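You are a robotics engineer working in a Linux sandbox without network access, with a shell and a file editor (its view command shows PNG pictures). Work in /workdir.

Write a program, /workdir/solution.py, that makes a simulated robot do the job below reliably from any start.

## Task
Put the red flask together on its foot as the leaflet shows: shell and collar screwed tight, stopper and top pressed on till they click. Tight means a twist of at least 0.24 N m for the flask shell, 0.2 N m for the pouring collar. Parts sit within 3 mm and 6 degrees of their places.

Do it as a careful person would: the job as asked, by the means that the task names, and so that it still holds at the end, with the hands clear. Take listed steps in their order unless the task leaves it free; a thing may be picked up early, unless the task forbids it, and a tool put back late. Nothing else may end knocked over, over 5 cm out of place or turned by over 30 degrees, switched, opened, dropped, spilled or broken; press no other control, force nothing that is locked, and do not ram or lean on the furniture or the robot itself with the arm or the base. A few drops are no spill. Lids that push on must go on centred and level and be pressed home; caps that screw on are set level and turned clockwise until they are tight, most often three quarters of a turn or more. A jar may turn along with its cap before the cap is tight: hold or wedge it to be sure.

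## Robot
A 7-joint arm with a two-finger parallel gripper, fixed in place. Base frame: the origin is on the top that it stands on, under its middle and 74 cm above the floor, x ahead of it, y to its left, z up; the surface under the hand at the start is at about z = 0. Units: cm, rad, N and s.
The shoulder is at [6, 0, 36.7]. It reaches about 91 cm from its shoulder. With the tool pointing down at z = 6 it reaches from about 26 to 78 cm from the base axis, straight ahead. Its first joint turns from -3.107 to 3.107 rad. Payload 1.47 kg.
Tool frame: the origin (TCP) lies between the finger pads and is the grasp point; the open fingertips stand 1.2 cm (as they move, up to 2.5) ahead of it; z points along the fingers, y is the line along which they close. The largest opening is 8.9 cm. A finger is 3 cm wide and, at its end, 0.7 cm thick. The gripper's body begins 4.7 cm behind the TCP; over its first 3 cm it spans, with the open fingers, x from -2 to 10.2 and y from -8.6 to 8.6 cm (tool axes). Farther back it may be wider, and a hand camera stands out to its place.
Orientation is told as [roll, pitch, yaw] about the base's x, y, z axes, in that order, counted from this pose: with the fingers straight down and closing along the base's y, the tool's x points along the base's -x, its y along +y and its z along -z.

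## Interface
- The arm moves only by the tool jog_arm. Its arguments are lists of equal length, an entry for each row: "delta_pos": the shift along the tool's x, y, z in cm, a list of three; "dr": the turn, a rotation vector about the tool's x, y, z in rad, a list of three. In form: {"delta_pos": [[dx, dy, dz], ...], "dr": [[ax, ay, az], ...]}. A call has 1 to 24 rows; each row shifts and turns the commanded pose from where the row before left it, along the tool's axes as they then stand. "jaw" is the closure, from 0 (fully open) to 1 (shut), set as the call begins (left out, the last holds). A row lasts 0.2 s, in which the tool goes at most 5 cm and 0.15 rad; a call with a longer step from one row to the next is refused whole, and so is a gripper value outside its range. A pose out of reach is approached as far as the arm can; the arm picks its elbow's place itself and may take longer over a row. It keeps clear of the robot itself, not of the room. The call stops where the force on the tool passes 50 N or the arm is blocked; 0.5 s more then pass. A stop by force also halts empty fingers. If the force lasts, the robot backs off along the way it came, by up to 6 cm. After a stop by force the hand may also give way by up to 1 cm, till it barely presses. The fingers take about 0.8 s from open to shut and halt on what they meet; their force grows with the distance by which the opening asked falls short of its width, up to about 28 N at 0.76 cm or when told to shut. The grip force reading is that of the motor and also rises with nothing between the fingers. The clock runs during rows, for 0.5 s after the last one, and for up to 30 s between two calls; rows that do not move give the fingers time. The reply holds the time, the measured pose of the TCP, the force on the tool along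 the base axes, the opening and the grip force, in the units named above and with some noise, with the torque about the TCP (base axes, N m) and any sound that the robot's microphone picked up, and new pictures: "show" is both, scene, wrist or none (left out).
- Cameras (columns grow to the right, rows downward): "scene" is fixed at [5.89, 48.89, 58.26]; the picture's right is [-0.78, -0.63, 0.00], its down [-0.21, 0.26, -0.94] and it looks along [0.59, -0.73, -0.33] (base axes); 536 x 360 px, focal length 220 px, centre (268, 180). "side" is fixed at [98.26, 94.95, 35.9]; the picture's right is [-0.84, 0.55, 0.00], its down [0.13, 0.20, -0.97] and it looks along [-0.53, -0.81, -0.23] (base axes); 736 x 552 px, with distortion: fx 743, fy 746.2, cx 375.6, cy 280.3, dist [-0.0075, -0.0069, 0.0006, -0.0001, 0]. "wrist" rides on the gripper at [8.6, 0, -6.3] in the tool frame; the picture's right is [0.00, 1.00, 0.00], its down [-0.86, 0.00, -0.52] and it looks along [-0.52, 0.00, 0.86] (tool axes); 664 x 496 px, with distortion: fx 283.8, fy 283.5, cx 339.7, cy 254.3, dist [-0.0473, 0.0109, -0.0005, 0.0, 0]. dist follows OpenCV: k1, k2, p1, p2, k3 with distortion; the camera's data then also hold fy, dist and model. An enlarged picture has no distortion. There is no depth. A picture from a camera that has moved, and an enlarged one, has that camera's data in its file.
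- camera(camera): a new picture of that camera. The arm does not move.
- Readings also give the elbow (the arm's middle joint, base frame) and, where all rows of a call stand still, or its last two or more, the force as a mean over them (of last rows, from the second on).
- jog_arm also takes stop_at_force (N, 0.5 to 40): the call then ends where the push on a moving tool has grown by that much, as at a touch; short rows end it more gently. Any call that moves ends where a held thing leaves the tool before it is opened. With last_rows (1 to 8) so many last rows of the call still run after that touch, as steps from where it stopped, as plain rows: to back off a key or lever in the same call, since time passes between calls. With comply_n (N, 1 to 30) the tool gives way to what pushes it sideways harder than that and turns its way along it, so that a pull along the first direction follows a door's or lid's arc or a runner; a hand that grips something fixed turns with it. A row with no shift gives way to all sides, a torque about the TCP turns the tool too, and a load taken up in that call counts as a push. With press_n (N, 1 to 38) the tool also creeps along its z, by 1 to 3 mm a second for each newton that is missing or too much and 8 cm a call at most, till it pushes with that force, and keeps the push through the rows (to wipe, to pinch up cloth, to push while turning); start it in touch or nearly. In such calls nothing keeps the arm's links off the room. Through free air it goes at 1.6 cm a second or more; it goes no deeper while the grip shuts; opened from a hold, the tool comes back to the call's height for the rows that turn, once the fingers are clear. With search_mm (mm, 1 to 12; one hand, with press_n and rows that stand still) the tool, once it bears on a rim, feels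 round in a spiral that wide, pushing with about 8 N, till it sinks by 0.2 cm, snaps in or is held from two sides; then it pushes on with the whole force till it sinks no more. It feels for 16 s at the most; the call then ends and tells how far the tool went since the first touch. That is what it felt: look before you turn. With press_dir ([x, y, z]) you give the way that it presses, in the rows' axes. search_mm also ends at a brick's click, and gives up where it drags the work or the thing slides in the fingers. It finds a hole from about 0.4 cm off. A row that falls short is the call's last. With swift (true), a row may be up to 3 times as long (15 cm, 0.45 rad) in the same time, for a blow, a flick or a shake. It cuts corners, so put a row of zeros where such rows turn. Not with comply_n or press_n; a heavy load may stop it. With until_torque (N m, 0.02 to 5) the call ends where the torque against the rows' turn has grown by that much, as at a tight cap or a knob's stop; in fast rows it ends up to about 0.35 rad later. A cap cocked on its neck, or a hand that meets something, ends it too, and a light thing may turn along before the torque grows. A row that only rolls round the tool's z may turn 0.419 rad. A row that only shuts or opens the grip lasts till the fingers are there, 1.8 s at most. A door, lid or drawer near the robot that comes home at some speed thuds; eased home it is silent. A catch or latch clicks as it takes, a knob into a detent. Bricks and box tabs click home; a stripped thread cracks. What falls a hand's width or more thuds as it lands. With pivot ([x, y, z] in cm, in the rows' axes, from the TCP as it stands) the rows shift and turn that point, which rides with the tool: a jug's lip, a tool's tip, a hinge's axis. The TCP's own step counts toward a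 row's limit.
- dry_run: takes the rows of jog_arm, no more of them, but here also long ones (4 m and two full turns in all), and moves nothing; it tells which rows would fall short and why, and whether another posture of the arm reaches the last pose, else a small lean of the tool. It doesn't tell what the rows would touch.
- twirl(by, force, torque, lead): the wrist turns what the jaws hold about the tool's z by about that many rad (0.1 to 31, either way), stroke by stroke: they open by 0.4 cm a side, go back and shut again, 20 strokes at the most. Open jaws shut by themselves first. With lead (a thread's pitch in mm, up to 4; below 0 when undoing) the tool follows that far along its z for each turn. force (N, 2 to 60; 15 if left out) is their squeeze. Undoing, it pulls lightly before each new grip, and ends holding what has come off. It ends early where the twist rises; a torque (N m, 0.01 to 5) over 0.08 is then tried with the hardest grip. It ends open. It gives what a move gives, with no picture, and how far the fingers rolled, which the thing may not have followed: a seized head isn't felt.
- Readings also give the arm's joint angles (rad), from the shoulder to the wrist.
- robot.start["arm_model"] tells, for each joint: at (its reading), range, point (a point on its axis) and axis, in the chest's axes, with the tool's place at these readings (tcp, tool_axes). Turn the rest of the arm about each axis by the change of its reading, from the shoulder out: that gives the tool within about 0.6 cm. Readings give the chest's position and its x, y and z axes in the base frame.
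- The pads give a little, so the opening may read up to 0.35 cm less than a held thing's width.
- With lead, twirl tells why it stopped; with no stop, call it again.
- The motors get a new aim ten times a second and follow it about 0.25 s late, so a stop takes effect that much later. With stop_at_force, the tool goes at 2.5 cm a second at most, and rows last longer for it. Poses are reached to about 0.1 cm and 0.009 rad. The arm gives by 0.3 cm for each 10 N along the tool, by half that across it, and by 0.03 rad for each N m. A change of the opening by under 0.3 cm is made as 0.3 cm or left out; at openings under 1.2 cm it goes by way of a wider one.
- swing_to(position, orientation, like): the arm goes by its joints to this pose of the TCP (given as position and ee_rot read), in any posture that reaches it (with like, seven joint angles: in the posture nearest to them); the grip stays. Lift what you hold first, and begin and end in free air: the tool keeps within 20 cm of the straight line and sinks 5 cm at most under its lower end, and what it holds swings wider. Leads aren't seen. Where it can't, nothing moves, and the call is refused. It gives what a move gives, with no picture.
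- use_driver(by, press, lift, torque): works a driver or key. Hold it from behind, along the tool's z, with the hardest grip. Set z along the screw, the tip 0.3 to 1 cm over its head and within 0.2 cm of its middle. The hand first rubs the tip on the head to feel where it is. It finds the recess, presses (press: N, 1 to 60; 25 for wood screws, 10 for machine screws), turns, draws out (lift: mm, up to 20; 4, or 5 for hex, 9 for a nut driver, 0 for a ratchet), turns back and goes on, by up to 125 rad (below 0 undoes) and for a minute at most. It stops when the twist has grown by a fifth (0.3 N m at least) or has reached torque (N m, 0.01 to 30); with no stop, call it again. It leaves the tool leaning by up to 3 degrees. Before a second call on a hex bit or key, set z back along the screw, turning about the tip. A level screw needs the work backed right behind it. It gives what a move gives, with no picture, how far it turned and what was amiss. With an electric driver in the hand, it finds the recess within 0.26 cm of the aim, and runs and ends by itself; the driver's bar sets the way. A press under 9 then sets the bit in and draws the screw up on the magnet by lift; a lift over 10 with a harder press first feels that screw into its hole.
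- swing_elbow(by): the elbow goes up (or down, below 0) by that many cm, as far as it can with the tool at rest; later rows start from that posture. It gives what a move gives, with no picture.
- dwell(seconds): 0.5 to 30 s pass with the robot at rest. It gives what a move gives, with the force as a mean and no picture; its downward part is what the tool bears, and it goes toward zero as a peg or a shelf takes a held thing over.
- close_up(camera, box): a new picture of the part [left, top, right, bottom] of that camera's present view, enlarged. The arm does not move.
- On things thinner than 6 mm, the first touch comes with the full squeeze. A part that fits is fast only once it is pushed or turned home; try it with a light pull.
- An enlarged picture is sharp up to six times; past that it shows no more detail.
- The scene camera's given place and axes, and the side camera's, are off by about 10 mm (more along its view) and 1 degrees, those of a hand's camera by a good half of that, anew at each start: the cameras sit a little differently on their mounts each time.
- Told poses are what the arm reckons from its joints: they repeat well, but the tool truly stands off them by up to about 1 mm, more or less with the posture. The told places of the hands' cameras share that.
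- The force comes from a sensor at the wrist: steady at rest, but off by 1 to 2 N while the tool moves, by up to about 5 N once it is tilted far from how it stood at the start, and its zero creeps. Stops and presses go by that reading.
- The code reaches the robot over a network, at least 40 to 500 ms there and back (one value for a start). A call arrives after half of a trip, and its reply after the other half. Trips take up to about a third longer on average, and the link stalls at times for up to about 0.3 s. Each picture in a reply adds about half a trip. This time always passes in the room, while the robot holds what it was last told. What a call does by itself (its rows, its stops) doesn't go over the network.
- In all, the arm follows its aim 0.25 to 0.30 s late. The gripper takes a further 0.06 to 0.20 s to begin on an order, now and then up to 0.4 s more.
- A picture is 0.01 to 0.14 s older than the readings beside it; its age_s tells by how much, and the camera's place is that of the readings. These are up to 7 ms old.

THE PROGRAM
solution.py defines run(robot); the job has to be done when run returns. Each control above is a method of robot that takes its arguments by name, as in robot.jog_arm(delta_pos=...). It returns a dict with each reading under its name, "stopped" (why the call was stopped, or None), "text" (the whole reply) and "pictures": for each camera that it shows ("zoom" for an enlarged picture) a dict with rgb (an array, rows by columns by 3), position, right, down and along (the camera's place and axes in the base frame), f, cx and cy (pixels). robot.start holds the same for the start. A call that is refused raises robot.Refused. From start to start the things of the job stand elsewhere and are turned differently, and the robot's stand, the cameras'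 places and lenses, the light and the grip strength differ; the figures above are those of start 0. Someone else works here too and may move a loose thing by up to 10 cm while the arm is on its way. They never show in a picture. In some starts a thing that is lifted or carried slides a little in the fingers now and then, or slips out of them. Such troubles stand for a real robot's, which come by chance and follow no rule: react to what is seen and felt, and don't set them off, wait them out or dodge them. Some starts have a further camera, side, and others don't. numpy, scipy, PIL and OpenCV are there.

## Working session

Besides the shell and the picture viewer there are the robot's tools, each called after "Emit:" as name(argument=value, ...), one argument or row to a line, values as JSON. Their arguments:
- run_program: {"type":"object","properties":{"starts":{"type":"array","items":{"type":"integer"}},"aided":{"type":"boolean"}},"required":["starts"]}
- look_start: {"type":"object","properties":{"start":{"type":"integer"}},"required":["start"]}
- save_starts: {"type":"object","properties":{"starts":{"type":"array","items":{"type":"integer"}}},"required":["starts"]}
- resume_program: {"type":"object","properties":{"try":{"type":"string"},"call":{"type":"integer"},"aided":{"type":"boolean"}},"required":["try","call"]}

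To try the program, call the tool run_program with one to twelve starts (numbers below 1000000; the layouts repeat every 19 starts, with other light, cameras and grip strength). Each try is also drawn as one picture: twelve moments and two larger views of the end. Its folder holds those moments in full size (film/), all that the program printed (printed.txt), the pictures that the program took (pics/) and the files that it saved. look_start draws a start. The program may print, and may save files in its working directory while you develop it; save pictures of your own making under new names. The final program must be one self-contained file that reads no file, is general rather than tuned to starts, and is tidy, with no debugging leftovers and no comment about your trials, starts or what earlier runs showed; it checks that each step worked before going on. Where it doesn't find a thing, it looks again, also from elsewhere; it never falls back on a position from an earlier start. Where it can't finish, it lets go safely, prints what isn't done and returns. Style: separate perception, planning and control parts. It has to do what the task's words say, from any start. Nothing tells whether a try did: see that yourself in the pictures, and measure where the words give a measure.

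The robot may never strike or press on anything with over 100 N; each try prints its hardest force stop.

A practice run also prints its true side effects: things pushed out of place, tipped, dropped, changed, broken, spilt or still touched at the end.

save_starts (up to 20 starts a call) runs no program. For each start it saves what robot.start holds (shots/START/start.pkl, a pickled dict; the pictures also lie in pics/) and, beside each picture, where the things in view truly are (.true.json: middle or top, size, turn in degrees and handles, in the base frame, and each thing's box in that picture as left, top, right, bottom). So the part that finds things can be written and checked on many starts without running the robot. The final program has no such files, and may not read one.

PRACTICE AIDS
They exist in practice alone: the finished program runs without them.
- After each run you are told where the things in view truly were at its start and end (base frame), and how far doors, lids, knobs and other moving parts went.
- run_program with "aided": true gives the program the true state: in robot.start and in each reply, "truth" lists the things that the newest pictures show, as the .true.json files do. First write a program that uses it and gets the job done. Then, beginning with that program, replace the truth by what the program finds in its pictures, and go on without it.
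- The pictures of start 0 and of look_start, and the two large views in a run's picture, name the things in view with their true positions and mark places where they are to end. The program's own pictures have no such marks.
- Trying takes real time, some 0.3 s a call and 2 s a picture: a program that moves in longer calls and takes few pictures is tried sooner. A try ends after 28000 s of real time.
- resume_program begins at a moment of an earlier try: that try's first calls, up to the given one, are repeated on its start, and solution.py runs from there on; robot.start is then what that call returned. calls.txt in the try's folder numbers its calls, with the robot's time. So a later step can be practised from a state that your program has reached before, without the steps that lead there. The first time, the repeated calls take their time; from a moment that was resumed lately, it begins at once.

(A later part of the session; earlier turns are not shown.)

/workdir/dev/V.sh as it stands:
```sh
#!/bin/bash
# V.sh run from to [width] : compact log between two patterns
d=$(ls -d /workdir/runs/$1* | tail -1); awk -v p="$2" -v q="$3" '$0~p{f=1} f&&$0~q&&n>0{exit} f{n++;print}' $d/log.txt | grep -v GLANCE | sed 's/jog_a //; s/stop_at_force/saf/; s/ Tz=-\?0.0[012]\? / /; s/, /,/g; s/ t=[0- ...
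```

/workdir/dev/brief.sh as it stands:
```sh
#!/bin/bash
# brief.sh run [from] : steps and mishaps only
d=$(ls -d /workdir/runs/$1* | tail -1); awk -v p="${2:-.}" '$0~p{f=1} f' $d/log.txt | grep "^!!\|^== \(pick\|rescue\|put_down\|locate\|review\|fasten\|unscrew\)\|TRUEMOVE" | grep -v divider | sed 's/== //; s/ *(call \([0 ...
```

Emit:
run_program(
  starts=[0,5,6,7,8,9],
  aided=true,
)

```text
start 0: the program ran to its end; ended at 1189 s after 648 calls; force stops 0; side effects: none; picture: runs/037_start0/film.png
truly, at the start (base frame, cm): rubber cushion middle [54.0, 32.3, 3.3], turned -135.0 degrees; glass liner middle [44.4, 5.8, 9.3], turned -135.0 degrees; neck seal middle [60.7, 38.3, 3.7], turned -135.0 degrees; flask shell middle [36.6, -2.0, 9.8], turned -135.0 degrees; pouring collar middle [35.6, 14.6, 3.7], turned -135.0 degrees; flask stopper middle [29.2, 8.3, 4.2], turned -135.0 degrees; flask top middle [63.9, 28.1, 4.8], turned -135.0 degrees; flask foot middle [49.0, 18.9, 3.5], turned -135.0 degrees; flask board middle [49.0, 18.9, 1.8], turned -135.0 degrees
truly, at the end (base frame, cm): rubber cushion middle [49.0, 18.8, 3.8], turned -90.0 degrees; glass liner middle [49.0, 18.8, 10.2], turned -70.0 degrees; neck seal middle [49.0, 18.7, 15.9], turned -65.0 degrees; flask shell middle [49.0, 18.9, 10.8], turned -137.0 degrees; pouring collar middle [49.0, 18.9, 17.9], turned -179.0 degrees; flask stopper middle [49.0, 18.9, 19.1], turned -135.0 degrees; flask top middle [63.9, 28.1, 4.8], turned -135.0 degrees; flask foot middle [49.0, 18.9, 3.5], turned -137.0 degrees; flask board middle [49.0, 18.9, 1.8], turned -135.0 degrees; flask leaflet middle [82.5, 15.0, 13.3], turned -136.0 degrees
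drop cushion [52.  27.3  5.3]
   now [52.1, 27.2, 3.3] 0
The cushion: it is not seen in the fingers; looking again.
drop seal [52.8 25.4 19.3]
   now [52.9, 25.2, 3.2] 13
The seal: it is not seen in the fingers; looking again.
The seal: it is not seen in the fingers; looking again.
drop stopper [34.2 10.9  4.2]
   now [34.1, 10.9, 4.2] 0
The stopper: it slipped out of the fingers; looking again.
Not done: top (too many tries).

start 5: the program ran to its end; ended at 1034 s after 741 calls; force stops 0; side effects: none; picture: runs/037_start5/film.png
truly, at the start (base frame, cm): rubber cushion middle [54.0, 25.2, 3.3], turned -135.0 degrees; glass liner middle [44.4, -1.3, 9.3], turned -135.0 degrees; neck seal middle [60.7, 31.3, 3.7], turned -135.0 degrees; flask shell middle [36.6, -9.1, 9.8], turned -135.0 degrees; pouring collar middle [35.6, 7.6, 3.7], turned -135.0 degrees; flask stopper middle [29.2, 1.2, 4.2], turned -135.0 degrees; flask top middle [63.9, 21.0, 4.8], turned -135.0 degrees
truly, at the end (base frame, cm): rubber cushion middle [48.9, 11.7, 3.8], turned -131.0 degrees; glass liner middle [49.0, 11.7, 10.2], turned -89.0 degrees; neck seal middle [49.1, 11.7, 15.9], turned -90.0 degrees; flask shell middle [48.9, 11.8, 11.7], turned -135.0 degrees; pouring collar middle [35.6, 7.6, 3.7], turned -135.0 degrees; flask stopper middle [29.2, 1.2, 4.2], turned -135.0 degrees; flask top middle [63.9, 21.0, 4.8], turned -135.0 degrees; flask foot middle [48.9, 11.8, 3.5], turned -135.0 degrees; flask board middle [49.0, 11.8, 1.8], turned -135.0 degrees; flask leaflet middle [84.9, 11.0, 13.3], turned -133.0 degrees
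drop liner [47.   5.8  6. ]
   now [51.8, -1.7, 5.1] 89
The liner: it slipped out of the fingers; looking again.
drop seal [57.7 26.3  5.8]
   now [57.8, 26.4, 2.7] 0
The seal: it is not seen in the fingers; looking again.
The seal: it is not seen in the fingers; looking again.
Not done: shell, collar, stopper, top (too many tries).

start 6: the program ran to its end; ended at 649 s after 335 calls; force stops 0; side effects: none; picture: runs/037_start6/film.png
truly, at the start (base frame, cm): rubber cushion middle [50.4, 21.7, 3.3], turned -135.0 degrees; glass liner middle [40.9, -4.8, 9.3], turned -135.0 degrees; neck seal middle [57.1, 27.7, 3.7], turned -135.0 degrees; flask shell middle [33.1, -12.6, 9.8], turned -135.0 degrees; pouring collar middle [32.0, 4.0, 3.7], turned -135.0 degrees; flask stopper middle [25.7, -2.3, 4.2], turned -135.0 degrees; flask top middle [60.3, 17.5, 4.8], turned -135.0 degrees; flask foot middle [45.5, 8.3, 3.5], turned -135.0 degrees; flask board middle [45.5, 8.3, 1.8], turned -135.0 degrees
truly, at the end (base frame, cm): rubber cushion middle [45.6, 8.2, 3.8], turned -136.0 degrees; glass liner middle [45.5, 8.2, 10.2], turned -68.0 degrees; neck seal middle [45.6, 8.3, 15.9], turned -136.0 degrees; flask shell middle [45.5, 8.3, 10.8], turned -136.0 degrees; pouring collar middle [45.5, 8.3, 17.9], turned -134.0 degrees; flask stopper middle [45.5, 8.3, 19.1], turned -134.0 degrees; flask top middle [45.5, 8.3, 19.5], turned -135.0 degrees; flask foot middle [45.5, 8.3, 3.5], turned -136.0 degrees; flask board middle [45.5, 8.3, 1.8], turned -135.0 degrees; flask leaflet middle [83.4, 9.6, 13.3], turned -133.0 degrees
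drop shell [37.7 -4.6  4.3]
   now [37.8, -4.6, 9.8] 0
The shell: it slipped out of the fingers; looking again.
The flask is assembled.

start 7: the program ran to its end; ended at 737 s after 468 calls; force stops 0; side effects: none; picture: runs/037_start7/film.png
truly, at the start (base frame, cm): rubber cushion middle [61.0, 25.2, 3.3], turned -135.0 degrees; glass liner middle [51.5, -1.3, 9.3], turned -135.0 degrees; neck seal middle [67.7, 31.2, 3.7], turned -135.0 degrees; flask shell middle [43.7, -9.1, 9.8], turned -135.0 degrees; pouring collar middle [42.6, 7.6, 3.7], turned -135.0 degrees; flask stopper middle [36.3, 1.2, 4.2], turned -135.0 degrees; flask top middle [70.9, 21.0, 4.8], turned -135.0 degrees; flask foot middle [56.1, 11.8, 3.5], turned -135.0 degrees; flask board middle [56.1, 11.8, 1.8], turned -135.0 degrees
truly, at the end (base frame, cm): rubber cushion middle [56.1, 11.8, 3.8], turned -137.0 degrees; glass liner middle [56.0, 11.8, 10.2], turned -72.0 degrees; neck seal middle [56.1, 11.8, 15.9], turned -139.0 degrees; flask shell middle [56.1, 11.8, 10.8], turned -135.0 degrees; pouring collar middle [56.1, 11.8, 17.9], turned -138.0 degrees; flask stopper middle [56.1, 11.8, 19.1], turned 135.0 degrees; flask top middle [56.1, 11.8, 19.5], turned -135.0 degrees; flask foot middle [56.1, 11.8, 3.5], turned -136.0 degrees; flask board middle [56.1, 11.8, 1.8], turned -135.0 degrees; flask leaflet middle [93.5, 11.2, 13.3], turned -134.0 degrees
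drop shell [51.3  3.8  6. ]
   now [50.8, 3.0, 10.2] 7
The shell: it slipped out of the fingers; looking again.
drop collar [47.6  9.1 19.7]
   now [47.6, 9.1, 3.7] 0
The collar: it slipped out of the fingers; looking again.
drop stopper [49.5  8.2 19.8]
   now [49.5, 8.3, 4.2] 0
The stopper: it slipped out of the fingers; looking again.
The flask is assembled.

start 8: the program ran to its end; ended at 880 s after 525 calls; force stops 0; side effects: none; picture: runs/037_start8/film.png
truly, at the start (base frame, cm): rubber cushion middle [54.0, 32.3, 3.3], turned -135.0 degrees; glass liner middle [44.4, 5.8, 9.3], turned -135.0 degrees; neck seal middle [60.7, 38.3, 3.7], turned -135.0 degrees; flask shell middle [36.6, -2.0, 9.8], turned -135.0 degrees; pouring collar middle [35.6, 14.6, 3.7], turned -135.0 degrees; flask stopper middle [29.2, 8.3, 4.2], turned -135.0 degrees; flask top middle [63.9, 28.1, 4.8], turned -135.0 degrees; flask foot middle [49.0, 18.9, 3.5], turned -135.0 degrees; flask board middle [49.0, 18.9, 1.8], turned -135.0 degrees; flask leaflet middle [80.0, 12.4, 13.3], turned -136.0 degrees
truly, at the end (base frame, cm): rubber cushion middle [49.0, 18.9, 3.8], turned -132.0 degrees; glass liner middle [49.0, 18.8, 10.2], turned -91.0 degrees; neck seal middle [49.1, 18.8, 15.9], turned -89.0 degrees; flask shell middle [49.0, 18.9, 10.8], turned -136.0 degrees; pouring collar middle [49.0, 18.9, 17.9], turned -170.0 degrees; flask stopper middle [49.0, 18.9, 19.1], turned -135.0 degrees; flask top middle [49.0, 18.9, 19.5], turned -68.0 degrees; flask foot middle [49.0, 18.9, 3.5], turned -137.0 degrees; flask board middle [49.0, 18.9, 1.8], turned -135.0 degrees; flask leaflet middle [80.0, 12.4, 13.3], turned -136.0 degrees
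drop liner [47.  13.1  6. ]
   now [52.0, 5.3, 5.1] 89
The liner: it slipped out of the fingers; looking again.
drop seal [57.7 33.5  5.8]
   now [57.7, 33.5, 2.7] 0
The seal: it is not seen in the fingers; looking again.
drop collar [39.  15.7 10.2]
   now [39.0, 15.7, 3.7] 0
The collar: it slipped out of the fingers; looking again.
drop top [58.9 25.  17.8]
   now [58.9, 25.0, 4.8] 0
The top: it slipped out of the fingers; looking again.
The flask is assembled.

start 9: the program ran to its end; ended at 1248 s after 736 calls; force stops 0; side effects: none; picture: runs/037_start9/film.png
truly, at the start (base frame, cm): rubber cushion middle [54.0, 18.2, 3.3], turned -135.0 degrees; glass liner middle [44.4, -8.4, 9.3], turned -135.0 degrees; neck seal middle [60.7, 24.2, 3.7], turned -135.0 degrees; flask shell middle [36.6, -16.1, 9.8], turned -135.0 degrees; pouring collar middle [35.6, 0.5, 3.7], turned -135.0 degrees; flask stopper middle [29.2, -5.9, 4.2], turned -135.0 degrees; flask top middle [63.9, 13.9, 4.8], turned -135.0 degrees; flask foot middle [49.0, 4.7, 3.5], turned -135.0 degrees; flask board middle [49.0, 4.7, 1.8], turned -135.0 degrees
truly, at the end (base frame, cm): rubber cushion middle [49.0, 4.8, 3.8], turned -105.0 degrees; glass liner middle [49.1, 4.7, 10.2], turned -40.0 degrees; neck seal middle [49.1, 4.6, 15.9], turned -68.0 degrees; flask shell middle [49.0, 4.7, 10.8], turned -137.0 degrees; pouring collar middle [49.0, 4.7, 17.9], turned -127.0 degrees; flask stopper middle [37.4, -1.4, 4.2], turned -135.0 degrees; flask top middle [63.9, 13.9, 4.8], turned -135.0 degrees; flask foot middle [49.0, 4.7, 3.5], turned -137.0 degrees; flask board middle [49.0, 4.7, 1.8], turned -135.0 degrees
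drop cushion [50.2  8.3  6.1]
   now [49.8, 9.3, 4.6] 48
The cushion: it is not seen in the fingers; looking again.
drop liner [46.5 -2.6  6.2]
   now [46.5, -2.6, 9.3] 0
The liner: it slipped out of the fingers; looking again.
The liner: the collar has been moved; looking again.
drop seal [51.9  9.6 19.2]
   now [52.0, 9.6, 3.3] 17
The seal: it is not seen in the fingers; looking again.
The seal: it is not seen in the fingers; looking again.
The seal: it slipped; looking again.
The seal: the fingers met something; looking again.
drop collar [40.1  2.2 17. ]
   now [40.0, 2.1, 3.7] 0
The collar: it slipped out of the fingers; looking again.
drop stopper [37.4 -1.4  4.3]
   now [37.4, -1.4, 4.2] 0
The stopper: it slipped out of the fingers; looking again.
Not done: stopper, top (too many tries).
```

```bash
cd /workdir; for r in 0 5 9; do dev/brief.sh 037_start$r "DROP seal" 700; done; dev/V.sh 037_start5 "DROP seal" "xxx" 160 | grep -A16 "== pick seal" | grep "FIT\|jaw=0.5\|n=7 \|saf\|dwell" | head -24
```

```text
!! EMULATED DROP seal [52.8 25.4 19.3];!! NOW [52.9,25.2,3.2] 13;!! set_on ('it is not seen in the fingers');locate seal@150;review@160;pick seal@162;!! pick ('it is not seen in the fingers');locate seal@183;review@193;pick seal@195;!! pick ('it is not seen in the fingers');locate seal@218;review@228;pick seal@230;!! pick ('it is not seen in the fingers');locate seal@247;review@258;pick seal@260;!! pick ('it is not seen in the fingers');locate seal@289;review@299;pick seal@301;!! pick ('it is not seen in the fingers');locate seal@318;review@328;pick seal@330;!! pick ('it is not seen in the fingers');locate seal@350;review@360;pick seal@362;!! pick ('it is not seen in the fingers');locate sea

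!! EMULATED DROP seal [57.7 26.3  5.8];!! NOW [57.8,26.4,2.7] 0;!! set_on ('it is not seen in the fingers');locate seal@231;review@241;pick seal@243;!! pick ('it is not seen in the fingers');locate seal@283;review@293;pick seal@295;!! pick ('it is not seen in the fingers');locate seal@325;review@335;pick seal@337;!! pick ('it is not seen in the fingers');locate seal@366;review@377;pick seal@379;!! pick ('it is not seen in the fingers');locate seal@407;review@417;pick seal@419;!! pick ('it is not seen in the fingers');locate seal@448;review@458;pick seal@460;!! pick ('it is not seen in the fingers');locate seal@490;review@500;pick seal@502;!! pick ('it is not seen in the fingers');locate seal

!! EMULATED DROP seal [51.9  9.6 19.2];!! NOW [52.0,9.6,3.3] 17;!! set_on ('it is not seen in the fingers');locate seal@306;review@316;rescue seal@318;!! rescue ('it is not seen in the fingers');locate seal@336;review@346;rescue seal@348;!! rescue ('it is not seen in the fingers');locate seal@366;review@376;rescue seal@378;!! rescue ('it slipped');locate seal@407;review@418;rescue seal@420;!! rescue ('the fingers met something');locate seal@430;review@440;rescue seal@442;!! rescue ('it is not seen in the fingers');locate seal@485;review@495;rescue seal@497;put_down@518;pick seal@522;fasten seal@545;pick shell@570;fasten shell@592;pick collar@615;!! EMULATED DROP collar [40.1  2.2 17. ];!! NO

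245 n=7 p=[57.8,26.29,22.92] e=[0.0,0.0,-1.572] F=[-0.6,0.5,-0.5] w=6.47 g=0.1
   FIT@248 seal 0.74 ev 74 base [57.83,26.25,2.43] axis [0.001,-0.0,1.0] moved [0.01,-0.0,0.01] err [0.03,-0.15,0.03] tilt 0
251 saf=4 n=7 p=[57.88,26.27,4.78] e=[0.002,-0.002,-1.571] F=[-0.1,0.5,-0.1] w=6.47 g=0.1
   FIT@252 seal 0.74 ev 72 base [57.84,26.24,2.42] axis [0.0,0.0,1.0] moved [-0.0,0.01,0.01] err [0.04,-0.16,0.02] tilt 0
253 dwell seconds=0.5 p=[57.88,26.27,4.81] e=[0.002,-0.002,-1.571] F=[-0.3,0.6,-0.2] w=6.47 g=0.1
254 jaw=0.52 n=1 p=[57.88,26.27,4.8] e=[0.002,-0.002,-1.571] F=[-0.2,0.5,-0.2] w=4.38 g=1.3
256 jaw=0.52 n=1 p=[57.88,26.27,4.8] e=[0.002,-0.002,-1.571] F=[-0.2,0.7,-0.1] w=4.38 g=0.6
258 jaw=0.52 n=1 p=[57.88,26.27,4.79] e=[0.002,-0.002,-1.571] F=[-0.3,0.7,-0.2] w=4.38 g=0.1
260 jaw=0.52 n=1 p=[57.87,26.27,4.78] e=[0.002,-0.002,-1.571] F=[-0.2,0.8,-0.1] w=4.38 g=0.0
297 n=7 p=[57.7,26.23,22.95] e=[-0.002,0.0,-1.574] F=[0.0,0.8,-0.2] w=6.44 g=0.0
   FIT@300 seal 0.75 ev 75 base [57.59,26.24,2.4] axis [0.001,0.0,1.0] moved [0.02,0.06,0.02] err [0.09,-0.16,-0.0] tilt 0
303 saf=4 n=7 p=[57.53,26.18,4.83] e=[-0.003,0.0,-1.571] F=[-0.5,0.7,-0.3] w=6.44 g=0.0
   FIT@304 seal 0.74 ev 72 base [57.62,26.25,2.44] axis [0.0,0.0,1.0] moved [0.01,0.04,-0.04] err [0.12,-0.15,0.04] tilt 0
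306 dwell seconds=0.5 p=[57.61,26.3,4.85] e=[-0.003,0.0,-1.571] F=[-0.5,0.7,-0.4] w=6.44 g=0.1
307 jaw=0.52 n=1 p=[57.61,26.3,4.85] e=[-0.003,0.0,-1.571] F=[-0.5,0.6,-0.2] w=4.38 g=0.0
309 jaw=0.52 n=1 p=[57.61,26.3,4.84] e=[-0.003,0.0,-1.571] F=[-0.4,0.5,-0.3] w=4.38 g=0.0
311 jaw=0.52 n=1 p=[57.61,26.3,4.84] e=[-0.003,0.0,-1.571] F=[-0.5,0.5,-0.2] w=4.38 g=0.0
339 n=7 p=[57.6,26.17,23.01] e=[0.003,-0.002,-1.569] F=[-0.5,0.7,-0.5] w=6.44 g=0.0
   FIT@342 seal 0.74 ev 74 base [57.69,26.22,2.44] axis [0.0,0.001,1.0] moved [0.01,0.05,-0.0] err [0.09,-0.18,0.04] tilt 0
345 saf=4 n=7 p=[57.73,26.2,4.88] e=[-0.003,0.002,-1.572] F=[-0.4,0.5,-0.3] w=6.44 g=0.1
   FIT@346 seal 0.74 ev 72 base [57.68,26.24,2.43] axis [0.001,0.0,1.0] moved [0.01,-0.01,0.01] err [0.08,-0.16,0.03] tilt 0
347 dwell seconds=0.5 p=[57.72,26.19,4.9] e=[-0.003,0.002,-1.572] F=[-0.5,0.4,-0.2] w=6.44 g=0.1
348 jaw=0.52 n=1 p=[57.72,26.19,4.89] e=[-0.003,0.002,-1.572] F=[-0.5,0.7,-0.3] w=4.38 g=0.1
350 jaw=0.52 n=1 p=[57.72,26.19,4.88] e=[-0.003,0.002,-1.572] F=[-0.6,0.5,-0.3] w=4.38 g=0.0
```

```bash
cd /workdir && ls && wc -l src/* && cat dev/build.sh dev/drop.sh && cat src/f_job.py
```

```text
__pycache__
dev
pics
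runs
shots
solution.py
src
start0
   49 src/a_head.py
  117 src/b_shapes.py
   65 src/b_shapes2.py
  398 src/c_perception.py
  335 src/d_planning.py
  189 src/e_control.py
  580 src/f_job.py
 1733 total
#!/bin/bash
# build.sh [dev|final]
cd /workdir && cat src/*.py > dev/lib.py
[ "$1" = dev ] && cat dev/lib.py dev/hooks.py > solution.py
[ "$1" = final ] && cp dev/lib.py solution.py
python3 -m py_compile dev/lib.py
#!/bin/bash
cd /workdir; dev/build.sh dev; python3 - "$1" <<'P'
import sys
open('/workdir/solution.py','a').write(open('/workdir/dev/trouble.py').read()%sys.argv[1])
P
python3 -m py_compile solution.py


class Scout:
    """Moves the camera about to find the board, the loose parts and what is on the flask."""

    def __init__(self, arm, eyes, bench):
        self.arm, self.eyes, self.bench, self.searches = arm, eyes, bench, Counter()

    def survey(self):
        """Find the foot, learn from it how the camera sits, find the parts and feel the height."""
        arm, bench, mount = self.arm, self.bench, self.eyes.mount
        arm.open_to(Arm.WIDEST)
        arm.untwist()
        self.find_foot()
        arm.hover(bench.middle + 20 * Z)
        sightings = self.sight_foot_all_round()
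        foot = calibrate(mount, sightings, at_height(bench.middle, BOARD_THICKNESS))
        bench.flask[FOOT] = foot
        views = self.look_over()
        for shape in (SHELL, LINER, TOP, COLLAR, SEAL, CUSHION, STOPPER):
            fit = self.seek(shape, views, bench.resting_poses(shape, on_side=False))
            if fit.support > LIKELY:
                bench.note(shape, bench.loose, fit.pose)
            else:
                self.locate(shape)
        bench.peg = bench.loose[SEAL].base
        arm.hover(foot.at(TRAVEL_HEIGHT - foot.base[2]))
        self.glance()
        self.locate_lost()
        arm.hover(foot.at(7))
        sightings += self.sight_foot(0.8)
        underside = self.feel_foot()
        bench.flask[FOOT] = calibrate(mount, sightings, at_height(foot.base, underside))
        for shape, pose in bench.loose.items():
            bench.loose[shape] = pose.moved((underside - foot.base[2]) * Z)

    def find_foot(self):
        for lookout in LOOKOUTS:
            self.arm.move(lookout, tool_at(bearing(lookout) - 0.9))
            view = self.eyes.wide()
            for place in search([view], FOOT, Pose(at_height(lookout, BOARD_THICKNESS)), 33, 0.0, 3):
                fit = self.eyes.examine(FOOT, [place.pose], level_slides(1.0, 1.5))
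                if fit.support > LIKELY:
                    self.bench.set_board(fit.pose, board_direction([view], fit.pose.base))
                    return
        raise Mishap('the foot was not found')

    def sight_foot(self, span):
        pose = self.bench.flask[FOOT]
        view = self.eyes.close_up(FOOT, pose, span)
        fit = fit_pose(view, FOOT, pose, level_slides(span, span))
        fit = fit_pose(view, FOOT, fit.pose, level_slides(0.4, 0.8))
        return [Sighting(view, fit.pose)] if fit.support > LIKELY else []

    def sight_foot_all_round(self):
        wrist, sightings = self.arm.joints[6], self.sight_foot(2.5)
        for _ in range(3):
            self.arm.roll(-np.pi / 2 if wrist > 0 else np.pi / 2)
            sightings += self.sight_foot(2.5)
        self.arm.roll(wrist - self.arm.joints[6])
        if len(sightings) < 3:
            raise Mishap('the foot could not be measured')
        return sightings

    def feel_foot(self):
        """Touch the foot's floor with the fingertips. Returns the height of its underside."""
        arm = self.arm
        arm.open_to(0)
        touched = arm.feel(self.bench.middle + 1.2 * Z, force=2, stride=0.2)
        underside = arm.tcp[2] - finger_reach(arm.opening) - FOOT_FLOOR
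        arm.rise(5)
        if not touched or abs(underside - self.bench.middle[2]) > 1.0:
            raise Mishap('the foot was not where it was seen')
        return underside

    # ---- loose parts

    def look_over(self, aside=0.0):
        """Wide views of the board from over both its halves and its middle."""
        arm, bench, views = self.arm, self.bench, []
        arm.open_to(Arm.WIDEST)
        for offset in (-14, 14, 0):
            arm.hover(bench.middle + offset * bench.along - 2 * bench.back + 30 * Z, aside)
            views.append(self.eyes.wide())
        return views

    def likely_places(self, shape, views, poses, leaning):
        """The distinct places at which the views suggest a loose part in one of the poses, best first."""
        span, slack, count = (6 + shape.height / 2, 0.4, 3) if leaning else (36, 0.2, 12)
        fits = [fit for pose in poses for fit in search(views, shape, pose, span, slack, count)
                if self.bench.may_lie(shape, fit.pose, (FOOT, CUSHION) if leaning else ())]
        places = []
        for fit in sorted(fits, key=lambda fit: -fit.support):
            if len(places) < (10 if leaning else 5) and all(
                    np.linalg.norm(fit.pose.base - place.base) > 3
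                    or angle_between(fit.pose.axis, place.axis) > 0.5 for place in places):
                places.append(fit.pose)
        return places

    def examine_loose(self, shape, pose, span):
        """Measure a loose part near a pose. One that fell may lean, or lie on something."""
        slides, tilts = level_slides(span), ()
        if shape in self.bench.fell:
            across = unit(np.cross(pose.axis, [0.3, 0.5, 0.1]))
            slides = level_slides(span, min(span, 0.9))
            tilts = [(way, min(span, 1) / max(shape.height, 5)) for way in (across, np.cross(pose.axis, across))]
        return self.eyes.examine(shape, [pose], slides, tilts, self.bench.others(shape))

    def examine_from_over(self, shape, pose):
        """The best fit near a pose; a part that fell is tried either way round."""
        with suppress(Mishap):
            self.arm.hover(at_height(pose.at(shape.height / 2), TRAVEL_HEIGHT))
        fit = self.examine_loose(shape, pose, 1.5)
        if shape in self.bench.fell and fit.support > ABSENT:
            poses = [fit.pose] + [Pose(fit.pose.at(shape.height), -fit.pose.axis)] * (shape is not SEAL)
            fit = max([fit] + [self.examine_loose(shape, pose, 0.6) for pose in poses],
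                      key=lambda fit: fit.evidence)
        return fit

    def seek(self, shape, views, poses, best=Fit(None), leaning=False):
        """Look closely at the likely places, from here and from over each, till a fit is sure."""
        places = self.likely_places(shape, views, poses, leaning) if best.support < SURE else []
        for place in [] if shape in self.bench.fell else places:
            if best.support < SURE:
                best = best_of([best, self.examine_loose(shape, place, 2.5)])
        for place in places:
            if best.support < SURE:
                best = best_of([best, self.examine_from_over(shape, place)])
        return best

    def locate(self, shape):
        """Look for a part standing, on the flask, lying and leaning, and again from other sides."""
        bench, sides = self.bench, (0.0, 0.0, -1.6, 3.1)
        for _ in sides:
            views = self.look_over(sides[self.searches[shape] % len(sides)])
            self.searches[shape] += 1
            fit = self.seek(shape, views, bench.resting_poses(shape, on_side=False))
            if fit.support < (SURE if shape in bench.fell else LIKELY) and self.find_on_flask(shape):
                return
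            if shape in bench.fell:
                fit = self.seek(shape, views, bench.leaning_poses(shape), fit, leaning=True)
                fit = self.seek(shape, views, bench.resting_poses(shape, on_side=True), fit)
            if fit.support > LIKELY:
                return bench.note(shape, bench.loose, fit.pose)
            bench.fell.add(shape)
        raise Stuck(f'the {shape.name} was not found')

    def locate_lost(self):
        while self.bench.lost:
            self.locate(self.bench.lost[0])

    def glance(self):
        """Check in one wide view that the loose parts in sight are still where they were."""
        view, in_hand = self.eyes.wide(), [(self.arm.held[0], self.arm.held_pose())] if self.arm.held else []
        for shape, pose in list(self.bench.loose.items()):
            others = self.bench.others(shape) + in_hand
            if (seems_gone(view, shape, pose, others)
                    and self.eyes.examine(shape, [pose], level_slides(0.8), (), others).support < ABSENT):
                self.bench.lose(shape)

    # ---- parts on the flask and in the hand

    def see_on_flask(self, shape, guesses):
        """Measure a part on the flask, where it may sit cocked. Returns whether it was seen."""
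        tilt = 0.15 if shape.height < 5 else 0.03
        cocked = [guess.moved(0, turn(1.8 * tilt * heading(angle)), guess.at(shape.height / 2))
                  for guess in guesses for angle in np.arange(6) * np.pi / 3]
        fit = self.eyes.examine(shape, guesses + cocked, level_slides(0.4, 0.6), [(X, tilt), (Y, tilt)],
                                self.bench.others(shape))
        if fit.support > LIKELY:
            self.bench.note(shape, self.bench.flask, fit.pose)
        return fit.support > LIKELY

    def find_on_flask(self, shape):
        bench, handling = self.bench, HANDLING[shape]
        if any(other not in bench.flask for other in list(HANDLING)[:list(HANDLING).index(shape)]):
            return False
        guesses = [bench.home(shape, height) for height in np.arange(handling.seat, handling.rest + 1, 0.8)]
        self.arm.hover(guesses[-1].at(shape.height + 4))
        return self.see_on_flask(shape, guesses)

    def check_seat(self, shape):
        """Look from just over the flask whether a part sits in its place."""
        home = self.bench.home(shape)
        self.arm.move(at_height(home.base, self.bench.flask_top + 3.8), stride=1.5)
        if not self.see_on_flask(shape, [home, self.bench.flask[shape]]):
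            raise Mishap('it is no longer seen on the flask')
        return self.bench.is_home(shape)

    def check_hold(self):
        """Measure how the part sits in the fingers, for it may have slid."""
        arm, shape, pose = self.arm, self.arm.held[0], self.arm.held_pose()
        x, y, z = arm.tool.T
        guesses = [pose.moved(slide * z, turn(tilt * y), arm.tcp + 1.5 * z)
                   for slide in (0, 0.8) for tilt in (0, -0.17, 0.17)]
        width = arm.opening + tip_play(*arm.held, arm.opening)
        fit = self.eyes.examine(shape.squeezed(y, width) if shape in RUBBER else shape, guesses,
                                [(x, 0.7), (y, 0.15), (z, 0.9)], [(y, 0.1), (x, 0.02)],
                                self.bench.others(shape))
        if fit.support < LIKELY or grip_depth(shape, arm.in_tool(fit.pose), arm.opening) < 0.1:
            raise Mishap('it is not seen in the fingers')
        arm.held = shape, arm.in_tool(fit.pose)


class Carrier:
    """Takes parts, and sets them on the flask or down on the board."""

    def __init__(self, arm, scout, bench):
        self.arm, self.scout, self.bench = arm, scout, bench

    def remeasure(self, shape, span):
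        bench = self.bench
        if shape in bench.flask:
            if self.scout.see_on_flask(shape, [bench.flask[shape]]):
                return bench.flask[shape]
        else:
            fit = self.scout.examine_loose(shape, bench.loose[shape], span)
            if fit.support > LIKELY:
                bench.loose[shape] = fit.pose
                return fit.pose
        raise Mishap('it is no longer where it was')

    def straddle(self, shape, pose, grasp, standoff):
        """Bring the open fingers round a part, to the grasp for its pose. Returns that pose."""
        arm = self.arm
        tcp, tool = grasp(pose)
        before = tcp - standoff * tool[:, 2]
        arm.travel(at_height(before, max(before[2], TRAVEL_HEIGHT)), tool)
        self.scout.glance()
        if self.bench.lost:
            raise Mishap(f'the {self.bench.lost[0].name} has been moved')
        arm.move(before, tool)
        tcp, tool = grasp(self.remeasure(shape, 0.8))
        arm.move_exactly(tcp - standoff * tool[:, 2], tool)
        if arm.feel(arm.aim_tcp + ((tcp - arm.aim_tcp) @ tool[:, 2]) * tool[:, 2], force=4):
            if np.linalg.norm(arm.tcp - tcp) > 0.4:
                raise Mishap('the fingers met something')
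        pose = self.remeasure(shape, 0.4)
        miss = at_height(grasp(pose)[0] - arm.tcp, 0)
        if np.linalg.norm(miss) > 0.06:
            arm.move(arm.aim_tcp + miss)
        return pose

    def pinch_seal(self, ask):
        """Close on the soft ring so lightly and evenly that it stays free on its peg."""
        arm = self.arm
        arm.wait()
        unloaded = arm.force
        arm.open_to(ask)
        for _ in range(6):
            if abs(arm.opening - ask) < 0.05:
                break
            arm.open_to(ask + 0.6)
            arm.open_to(ask)
        for _ in range(6):
            arm.wait()
            sideways = (arm.force - unloaded) @ arm.tool[:, 1]
            if abs(sideways) < 0.15:
                break
            arm.push(0.05 * np.sign(sideways) * arm.tool[:, 1])

    def lift(self, shape, pose, width):
        """Close the fingers on a part of this width, raise it a little and check the hold."""
        arm = self.arm
        ask = width - HANDLING[shape].give - tip_play(shape, arm.in_tool(pose), width)
        if shape is SEAL:
            self.pinch_seal(ask)
        else:
            arm.open_to(ask)
        if abs(arm.opening - width) > 1.0:
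            raise Mishap('the fingers did not close on it')
        self.bench.note(shape)
        arm.held = shape, arm.in_tool(pose)
        arm.follow([(arm.aim_tcp + 0.15 * k * Z, arm.aim_tool) for k in (1, 2, 3, 4, 5, 8, 12)], 1)
        self.scout.check_hold()
        self.scout.glance()

    def pick(self, shape):
        """Take an upright part, from the board or from the flask."""
        bench, handling = self.bench, HANDLING[shape]
        pose, opening = {**bench.loose, **bench.flask}[shape], opening_for(handling.width)
        yaw = best_yaw(bench, lambda a: top_grasp(bench, shape, pose, a), opening, [shape], bench.yaw)
        if shape is SEAL and shape in bench.flask:   # squeezed across its slope, it would clamp the neck
            yaw = min(np.arctan2(pose.axis[1], pose.axis[0]) + np.array([-0.5, 0.5]) * np.pi,
                      key=lambda a: abs(wrist_angle(pose.base, tool_at(a))))
        self.arm.open_to(opening)
        pose = self.straddle(shape, pose, lambda seen: top_grasp(bench, shape, seen, yaw),
                             shape.height - handling.tips + 2.2)
        self.lift(shape, pose, handling.width)

    def rescue(self, shape):
        """Take a part that lies awkwardly, and set it down on a free spot, more upright if it fell."""
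        bench, standoff = self.bench, shape.radius + 3.5
        angles = rescue_angles(bench, shape, standoff)
        self.arm.open_to(opening_for(2 * shape.radius))
        pose = self.straddle(shape, bench.loose[shape],
                             lambda seen: girth_grasp(bench, shape, seen, *angles), standoff)
        self.lift(shape, pose, 2 * shape.radius)
        self.put_down()

    def put_down(self):
        """Rest the held part on a free spot of the board, and let go of it there."""
        arm, bench, (shape, pose) = self.arm, self.bench, self.arm.held
        tcp, tool = landing(bench, shape, pose, arm.opening + 1.5)
        try:
            arm.travel(tcp + 2 * Z, tool)
        except Mishap:
            if not arm.feels_part():
                raise
        arm.feel(at_height(arm.aim_tcp, tcp[2] - 1.0), force=2.5, stride=0.25)
        pose = arm.held_pose()
        arm.release()
        bench.fell.add(shape)
        bench.note(shape, bench.loose, bench.settled(shape, pose))

    def carrying_pose(self, base, yaw):
        """The TCP and the tool's axes that hold the part upright with its underside at base."""
        pose = self.arm.held[1]
        tool = turn(swing_between(tool_at(yaw) @ pose.axis, Z)) @ tool_at(yaw)
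        return base - tool @ pose.base, tool

    def hold_over(self, place, yaw):
        """Bring the held part's underside to a place, upright."""
        goal = place
        for _ in range(3):
            self.arm.move(*self.carrying_pose(goal, yaw), stride=1.0)
            miss = at_height(place - self.arm.held_pose().base, 0)
            if np.linalg.norm(miss) < 0.08:
                break
            goal = goal + 0.6 * miss

    def lower(self, shape):
        """Lower the held part till it rests. Returns whether it went in far enough."""
        arm, handling, floor = self.arm, HANDLING[shape], self.bench.middle[2]
        if shape is SEAL:   # too soft to be felt; the fingertips stop short of the liner's shoulder
            drop = arm.tcp[2] - finger_reach(arm.opening) - (floor + handling.seat + 0.5)
        else:
            drop = arm.held_pose().base[2] - (floor + handling.seat) + (0.2 if shape is CUSHION else 0.5)
        arm.feel(arm.aim_tcp - drop * Z, force=2 if shape is SEAL else 3,
                 stride=0.5 if shape is SHELL else 0.25)
        if shape is not CUSHION and arm.held_pose().base[2] > floor + handling.rest:
            self.scout.check_hold()
        return shape is CUSHION or arm.held_pose().base[2] < floor + handling.rest

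    def set_on(self, shape):
        """Carry the held part to the flask, lower it till it rests there, and let go.

        Where it catches, it is raised a little and tried again, turned a little and slightly aside.
        """
        arm, bench = self.arm, self.bench
        rest = bench.home(shape, HANDLING[shape].rest).base
        yaw = best_yaw(bench, lambda a: self.carrying_pose(rest, a), arm.opening + 1.2, bench.flask, bench.yaw)
        arm.travel(*self.carrying_pose(at_height(rest, bench.flask_top + 1.4), yaw))
        self.scout.check_hold()
        height = bench.flask_top + 0.4
        for attempt in range(14):
            aside = 0.02 * max(attempt - 3, 0) * heading(2.4 * attempt)
            self.hold_over(at_height(rest + aside, height), yaw)
            if self.lower(shape):
                break
            height, yaw = arm.held_pose().base[2] + 0.35, yaw + 0.07
            arm.rise(0.35)
        else:
            raise Mishap('it does not go into its place')
        pose = bench.home(shape) if shape is CUSHION else arm.held_pose()
        arm.release(0.9 if shape in RUBBER else 1.5)
        arm.move(at_height(arm.aim_tcp, pose.at(shape.height + 3.8)[2]), tool_at(yaw), stride=1.5)
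        if not self.scout.see_on_flask(shape, [pose]):
            raise Mishap('it is not seen on the flask')


class Fastener:
    """Presses and screws parts home that rest on the flask. The hand starts and ends over it."""

    def __init__(self, arm, bench):
        self.arm, self.bench, self.clicked = arm, bench, set()

    def fasten(self, shape, again):
        """Returns whether the part's own sign was met: its twist, or its click."""
        arm = self.arm
        if again and shape not in SCREWED:
            arm.roll(np.pi / 2 if arm.joints[6] < 0 else -np.pi / 2)
        if shape is CUSHION:
            self.seat_cushion()
        elif shape is SEAL:
            self.press(self.bench.home(SEAL).at(SEAL.height), 3.8, 36 if again else 26)
        elif shape in SCREWED:
            return self.screw(shape)
        elif shape in LATCHED:
            if self.press(self.bench.flask[shape].at(shape.height), 0.8 * shape.radius - 0.3, 42):
                self.clicked.add(shape)
            arm.open_to(7.0)
            return shape in self.clicked
        return True

    def press(self, top, opening, limit):
        """Press straight down with the fingertips, till a click or a force. Returns whether it clicked."""
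        arm = self.arm
        arm.open_to(opening)
        arm.move_exactly(at_height(top, arm.aim_tcp[2]), tool_at(arm.yaw))
        arm.wait()
        unloaded, clicks = arm.force, arm.clicks
        if not arm.feel(at_height(arm.aim_tcp, top[2] + finger_reach(opening) - 1.0), force=2, stride=0.3):
            raise Mishap('the fingers found nothing to press')
        touch = arm.aim_tcp
        for _ in range(30):
            load = arm.force - unloaded
            if arm.clicks > clicks or load[2] > limit:
                break
            arm.push(at_height(0.7 * (top - arm.tcp) + 0.012 * load, -0.2))
        arm.move(at_height(touch, arm.tcp[2] + 0.1), stride=0.4)
        arm.rise(1.5, stride=0.5)
        return arm.clicks > clicks

    def seat_cushion(self):
        """Press the cushion down by its floor, drawing it to the middle of the foot."""
        arm, middle = self.arm, self.bench.middle
        floor = self.bench.flask[CUSHION].at(CUSHION_FLOOR)
        arm.open_to(0)
        arm.move_exactly(at_height(floor, arm.aim_tcp[2]), tool_at(arm.yaw))
        arm.feel(at_height(arm.aim_tcp, floor[2] + finger_reach(0) - 0.6), force=2, stride=0.25)
        if level_gap(floor, middle) > 0.15:
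            arm.feel(at_height(middle + 0.3 * (middle - floor), arm.aim_tcp[2] - 0.1), force=6, stride=0.1)
            arm.feel(arm.aim_tcp - 0.8 * Z, force=3, stride=0.2)
        arm.rise(2.5, stride=1.0)
        arm.open_to(6.0)

    def grip_thread(self, shape, wrist):
        """Take a screwed part from above, with the last joint at this angle. Returns the TCP."""
        arm, bench = self.arm, self.bench
        arm.open_to(HANDLING[shape].width + 1.6)
        arm.roll(wrist - arm.joints[6])
        pose = bench.home(shape, bench.flask[shape].base[2] - bench.middle[2])
        tcp, tool = top_grasp(bench, shape, pose, arm.yaw)
        arm.move_exactly(at_height(tcp, arm.aim_tcp[2]), tool)
        arm.feel(at_height(arm.aim_tcp, tcp[2] + 0.1))
        arm.open_to(0)
        return tcp

    def leave_thread(self, shape):
        arm = self.arm
        arm.open_to(HANDLING[shape].width + 1.6)
        arm.rise(shape.height - HANDLING[shape].tips + 1.5)
        arm.roll(wrist_angle(arm.tcp, arm.roomy_tool(arm.tcp)) - arm.joints[6])

    def screw(self, shape):
        """Start the thread under a light push, run it down, then turn on till the twist is felt."""
        arm, twist = self.arm, TWIST[shape]
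        tcp = self.grip_thread(shape, -2.6)
        arm.roll(5.2, 0.3, press_n=4, until_torque=0.15)
        for _ in range(3):
            if arm.twirl(20, twist):
                break
        arm.move_exactly(at_height(tcp, arm.aim_tcp[2]), tool_at(arm.yaw))
        if arm.joints[6] > 1.5:
            arm.roll(-2.0)
        arm.wait()
        unloaded = arm.twist
        arm.open_to(0)
        for _ in range(40):
            if arm.twist - unloaded >= twist:
                break
            arm.push(0 * Z, 0.02 if arm.twist - unloaded < 0.04 else 0.006)
        tight = arm.twist - unloaded >= twist
        self.leave_thread(shape)
        return tight

    def unscrew(self, shape):
        self.grip_thread(shape, 0.0)
        self.arm.twirl(-25, 0.8)
        self.leave_thread(shape)


class Job:
    """The leaflet's steps in their order, each checked before the next."""
    STEPS = 45

    def __init__(self, robot):
        self.bench = Bench()
        self.arm = Arm(robot, self.bench)
        self.scout = Scout(self.arm, Eyes(robot, self.arm), self.bench)
        self.carrier = Carrier(self.arm, self.scout, self.bench)
        self.fastener = Fastener(self.arm, self.bench)
        self.to_do, self.fastenings = list(HANDLING), Counter()
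        self.shaken = False   # whether a part has fallen since the flask was last seen in order

    def prepare(self):
        for _ in range(3):
            try:
                return self.scout.survey()
            except Mishap as mishap:
                print(f'Survey: {mishap}; looking again.')
        raise Stuck('the work place could not be made out')

    def advance(self, shape):
        """Do the one thing that a part needs next."""
        arm, bench = self.arm, self.bench
        if arm.twisted and shape not in bench.flask:
            arm.untwist()
        if bench.lost:
            self.scout.locate_lost()
        elif shape in bench.loose and self.shaken:
            self.review()
        elif shape in bench.loose and lies_awkwardly(bench, shape):
            self.carrier.rescue(shape)
        elif shape in bench.loose or not bench.is_set_on(shape):
            self.carrier.pick(shape)
            self.carrier.set_on(shape)
        else:
            self.finish(shape)

    def finish(self, shape):
        """Fasten a part and check it. If that fails twice running, set the part on afresh."""
        arm, bench = self.arm, self.bench
        over = at_height(bench.home(shape).base, bench.flask_top + 3.8)
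        if np.linalg.norm(arm.tcp - over) > 2:
            arm.hover(over)
        again = self.fastenings[shape] % 2 == 1
        self.fastenings[shape] += 1
        fastened = self.fastener.fasten(shape, again)
        seated = self.scout.check_seat(shape)
        if seated and fastened:
            self.to_do.remove(shape)
        elif self.fastenings[shape] >= 6:
            raise Stuck(f'the {shape.name} does not go home')
        elif again and not seated and shape is not SEAL and shape not in self.fastener.clicked:
            if shape in SCREWED:
                self.fastener.unscrew(shape)
                self.scout.find_on_flask(shape)
            self.carrier.pick(shape)
            self.carrier.set_on(shape)

    def review(self):
        """Go back to an earlier step if its part, not yet held by the shell, is out of place."""
        bench, order = self.bench, list(HANDLING)
        done, self.shaken = order[:-len(self.to_do)], False
        for shape in [] if SHELL in done else done[1:] or done:
            if not self.scout.find_on_flask(shape):
                bench.fell.add(shape)
                bench.lose(shape)
            if shape in bench.lost or not bench.is_home(shape):
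                self.to_do = order[order.index(shape):]
                return

    def let_go(self):
        """Put down what is held, free the fingers and raise the hand."""
        arm = self.arm
        with suppress(Mishap):
            if arm.held:
                self.bench.fell.add(arm.held[0])
                if arm.feels_part():
                    self.carrier.put_down()
        with suppress(Mishap):
            arm.release()
            arm.move(at_height(arm.aim_tcp, max(arm.aim_tcp[2] + 4, TRAVEL_HEIGHT)), stride=2.0)

    def assemble(self):
        self.prepare()
        for _ in range(self.STEPS):
            shape = self.to_do[0]
            try:
                self.advance(shape)
            except Mishap as mishap:
                print(f'The {shape.name}: {mishap}; looking again.')
                self.let_go()
                self.bench.lose(shape)
                self.shaken = shape in self.bench.fell
            if not self.to_do:
                return
        raise Stuck('too many tries')


def run(robot):
    job = Job(robot)
    try:
        job.assemble()
        print('The flask is assembled.')
    except Stuck as reason:
        print(f'Not done: {", ".join(shape.name for shape in job.to_do)} ({reason}).')
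    job.let_go()
```

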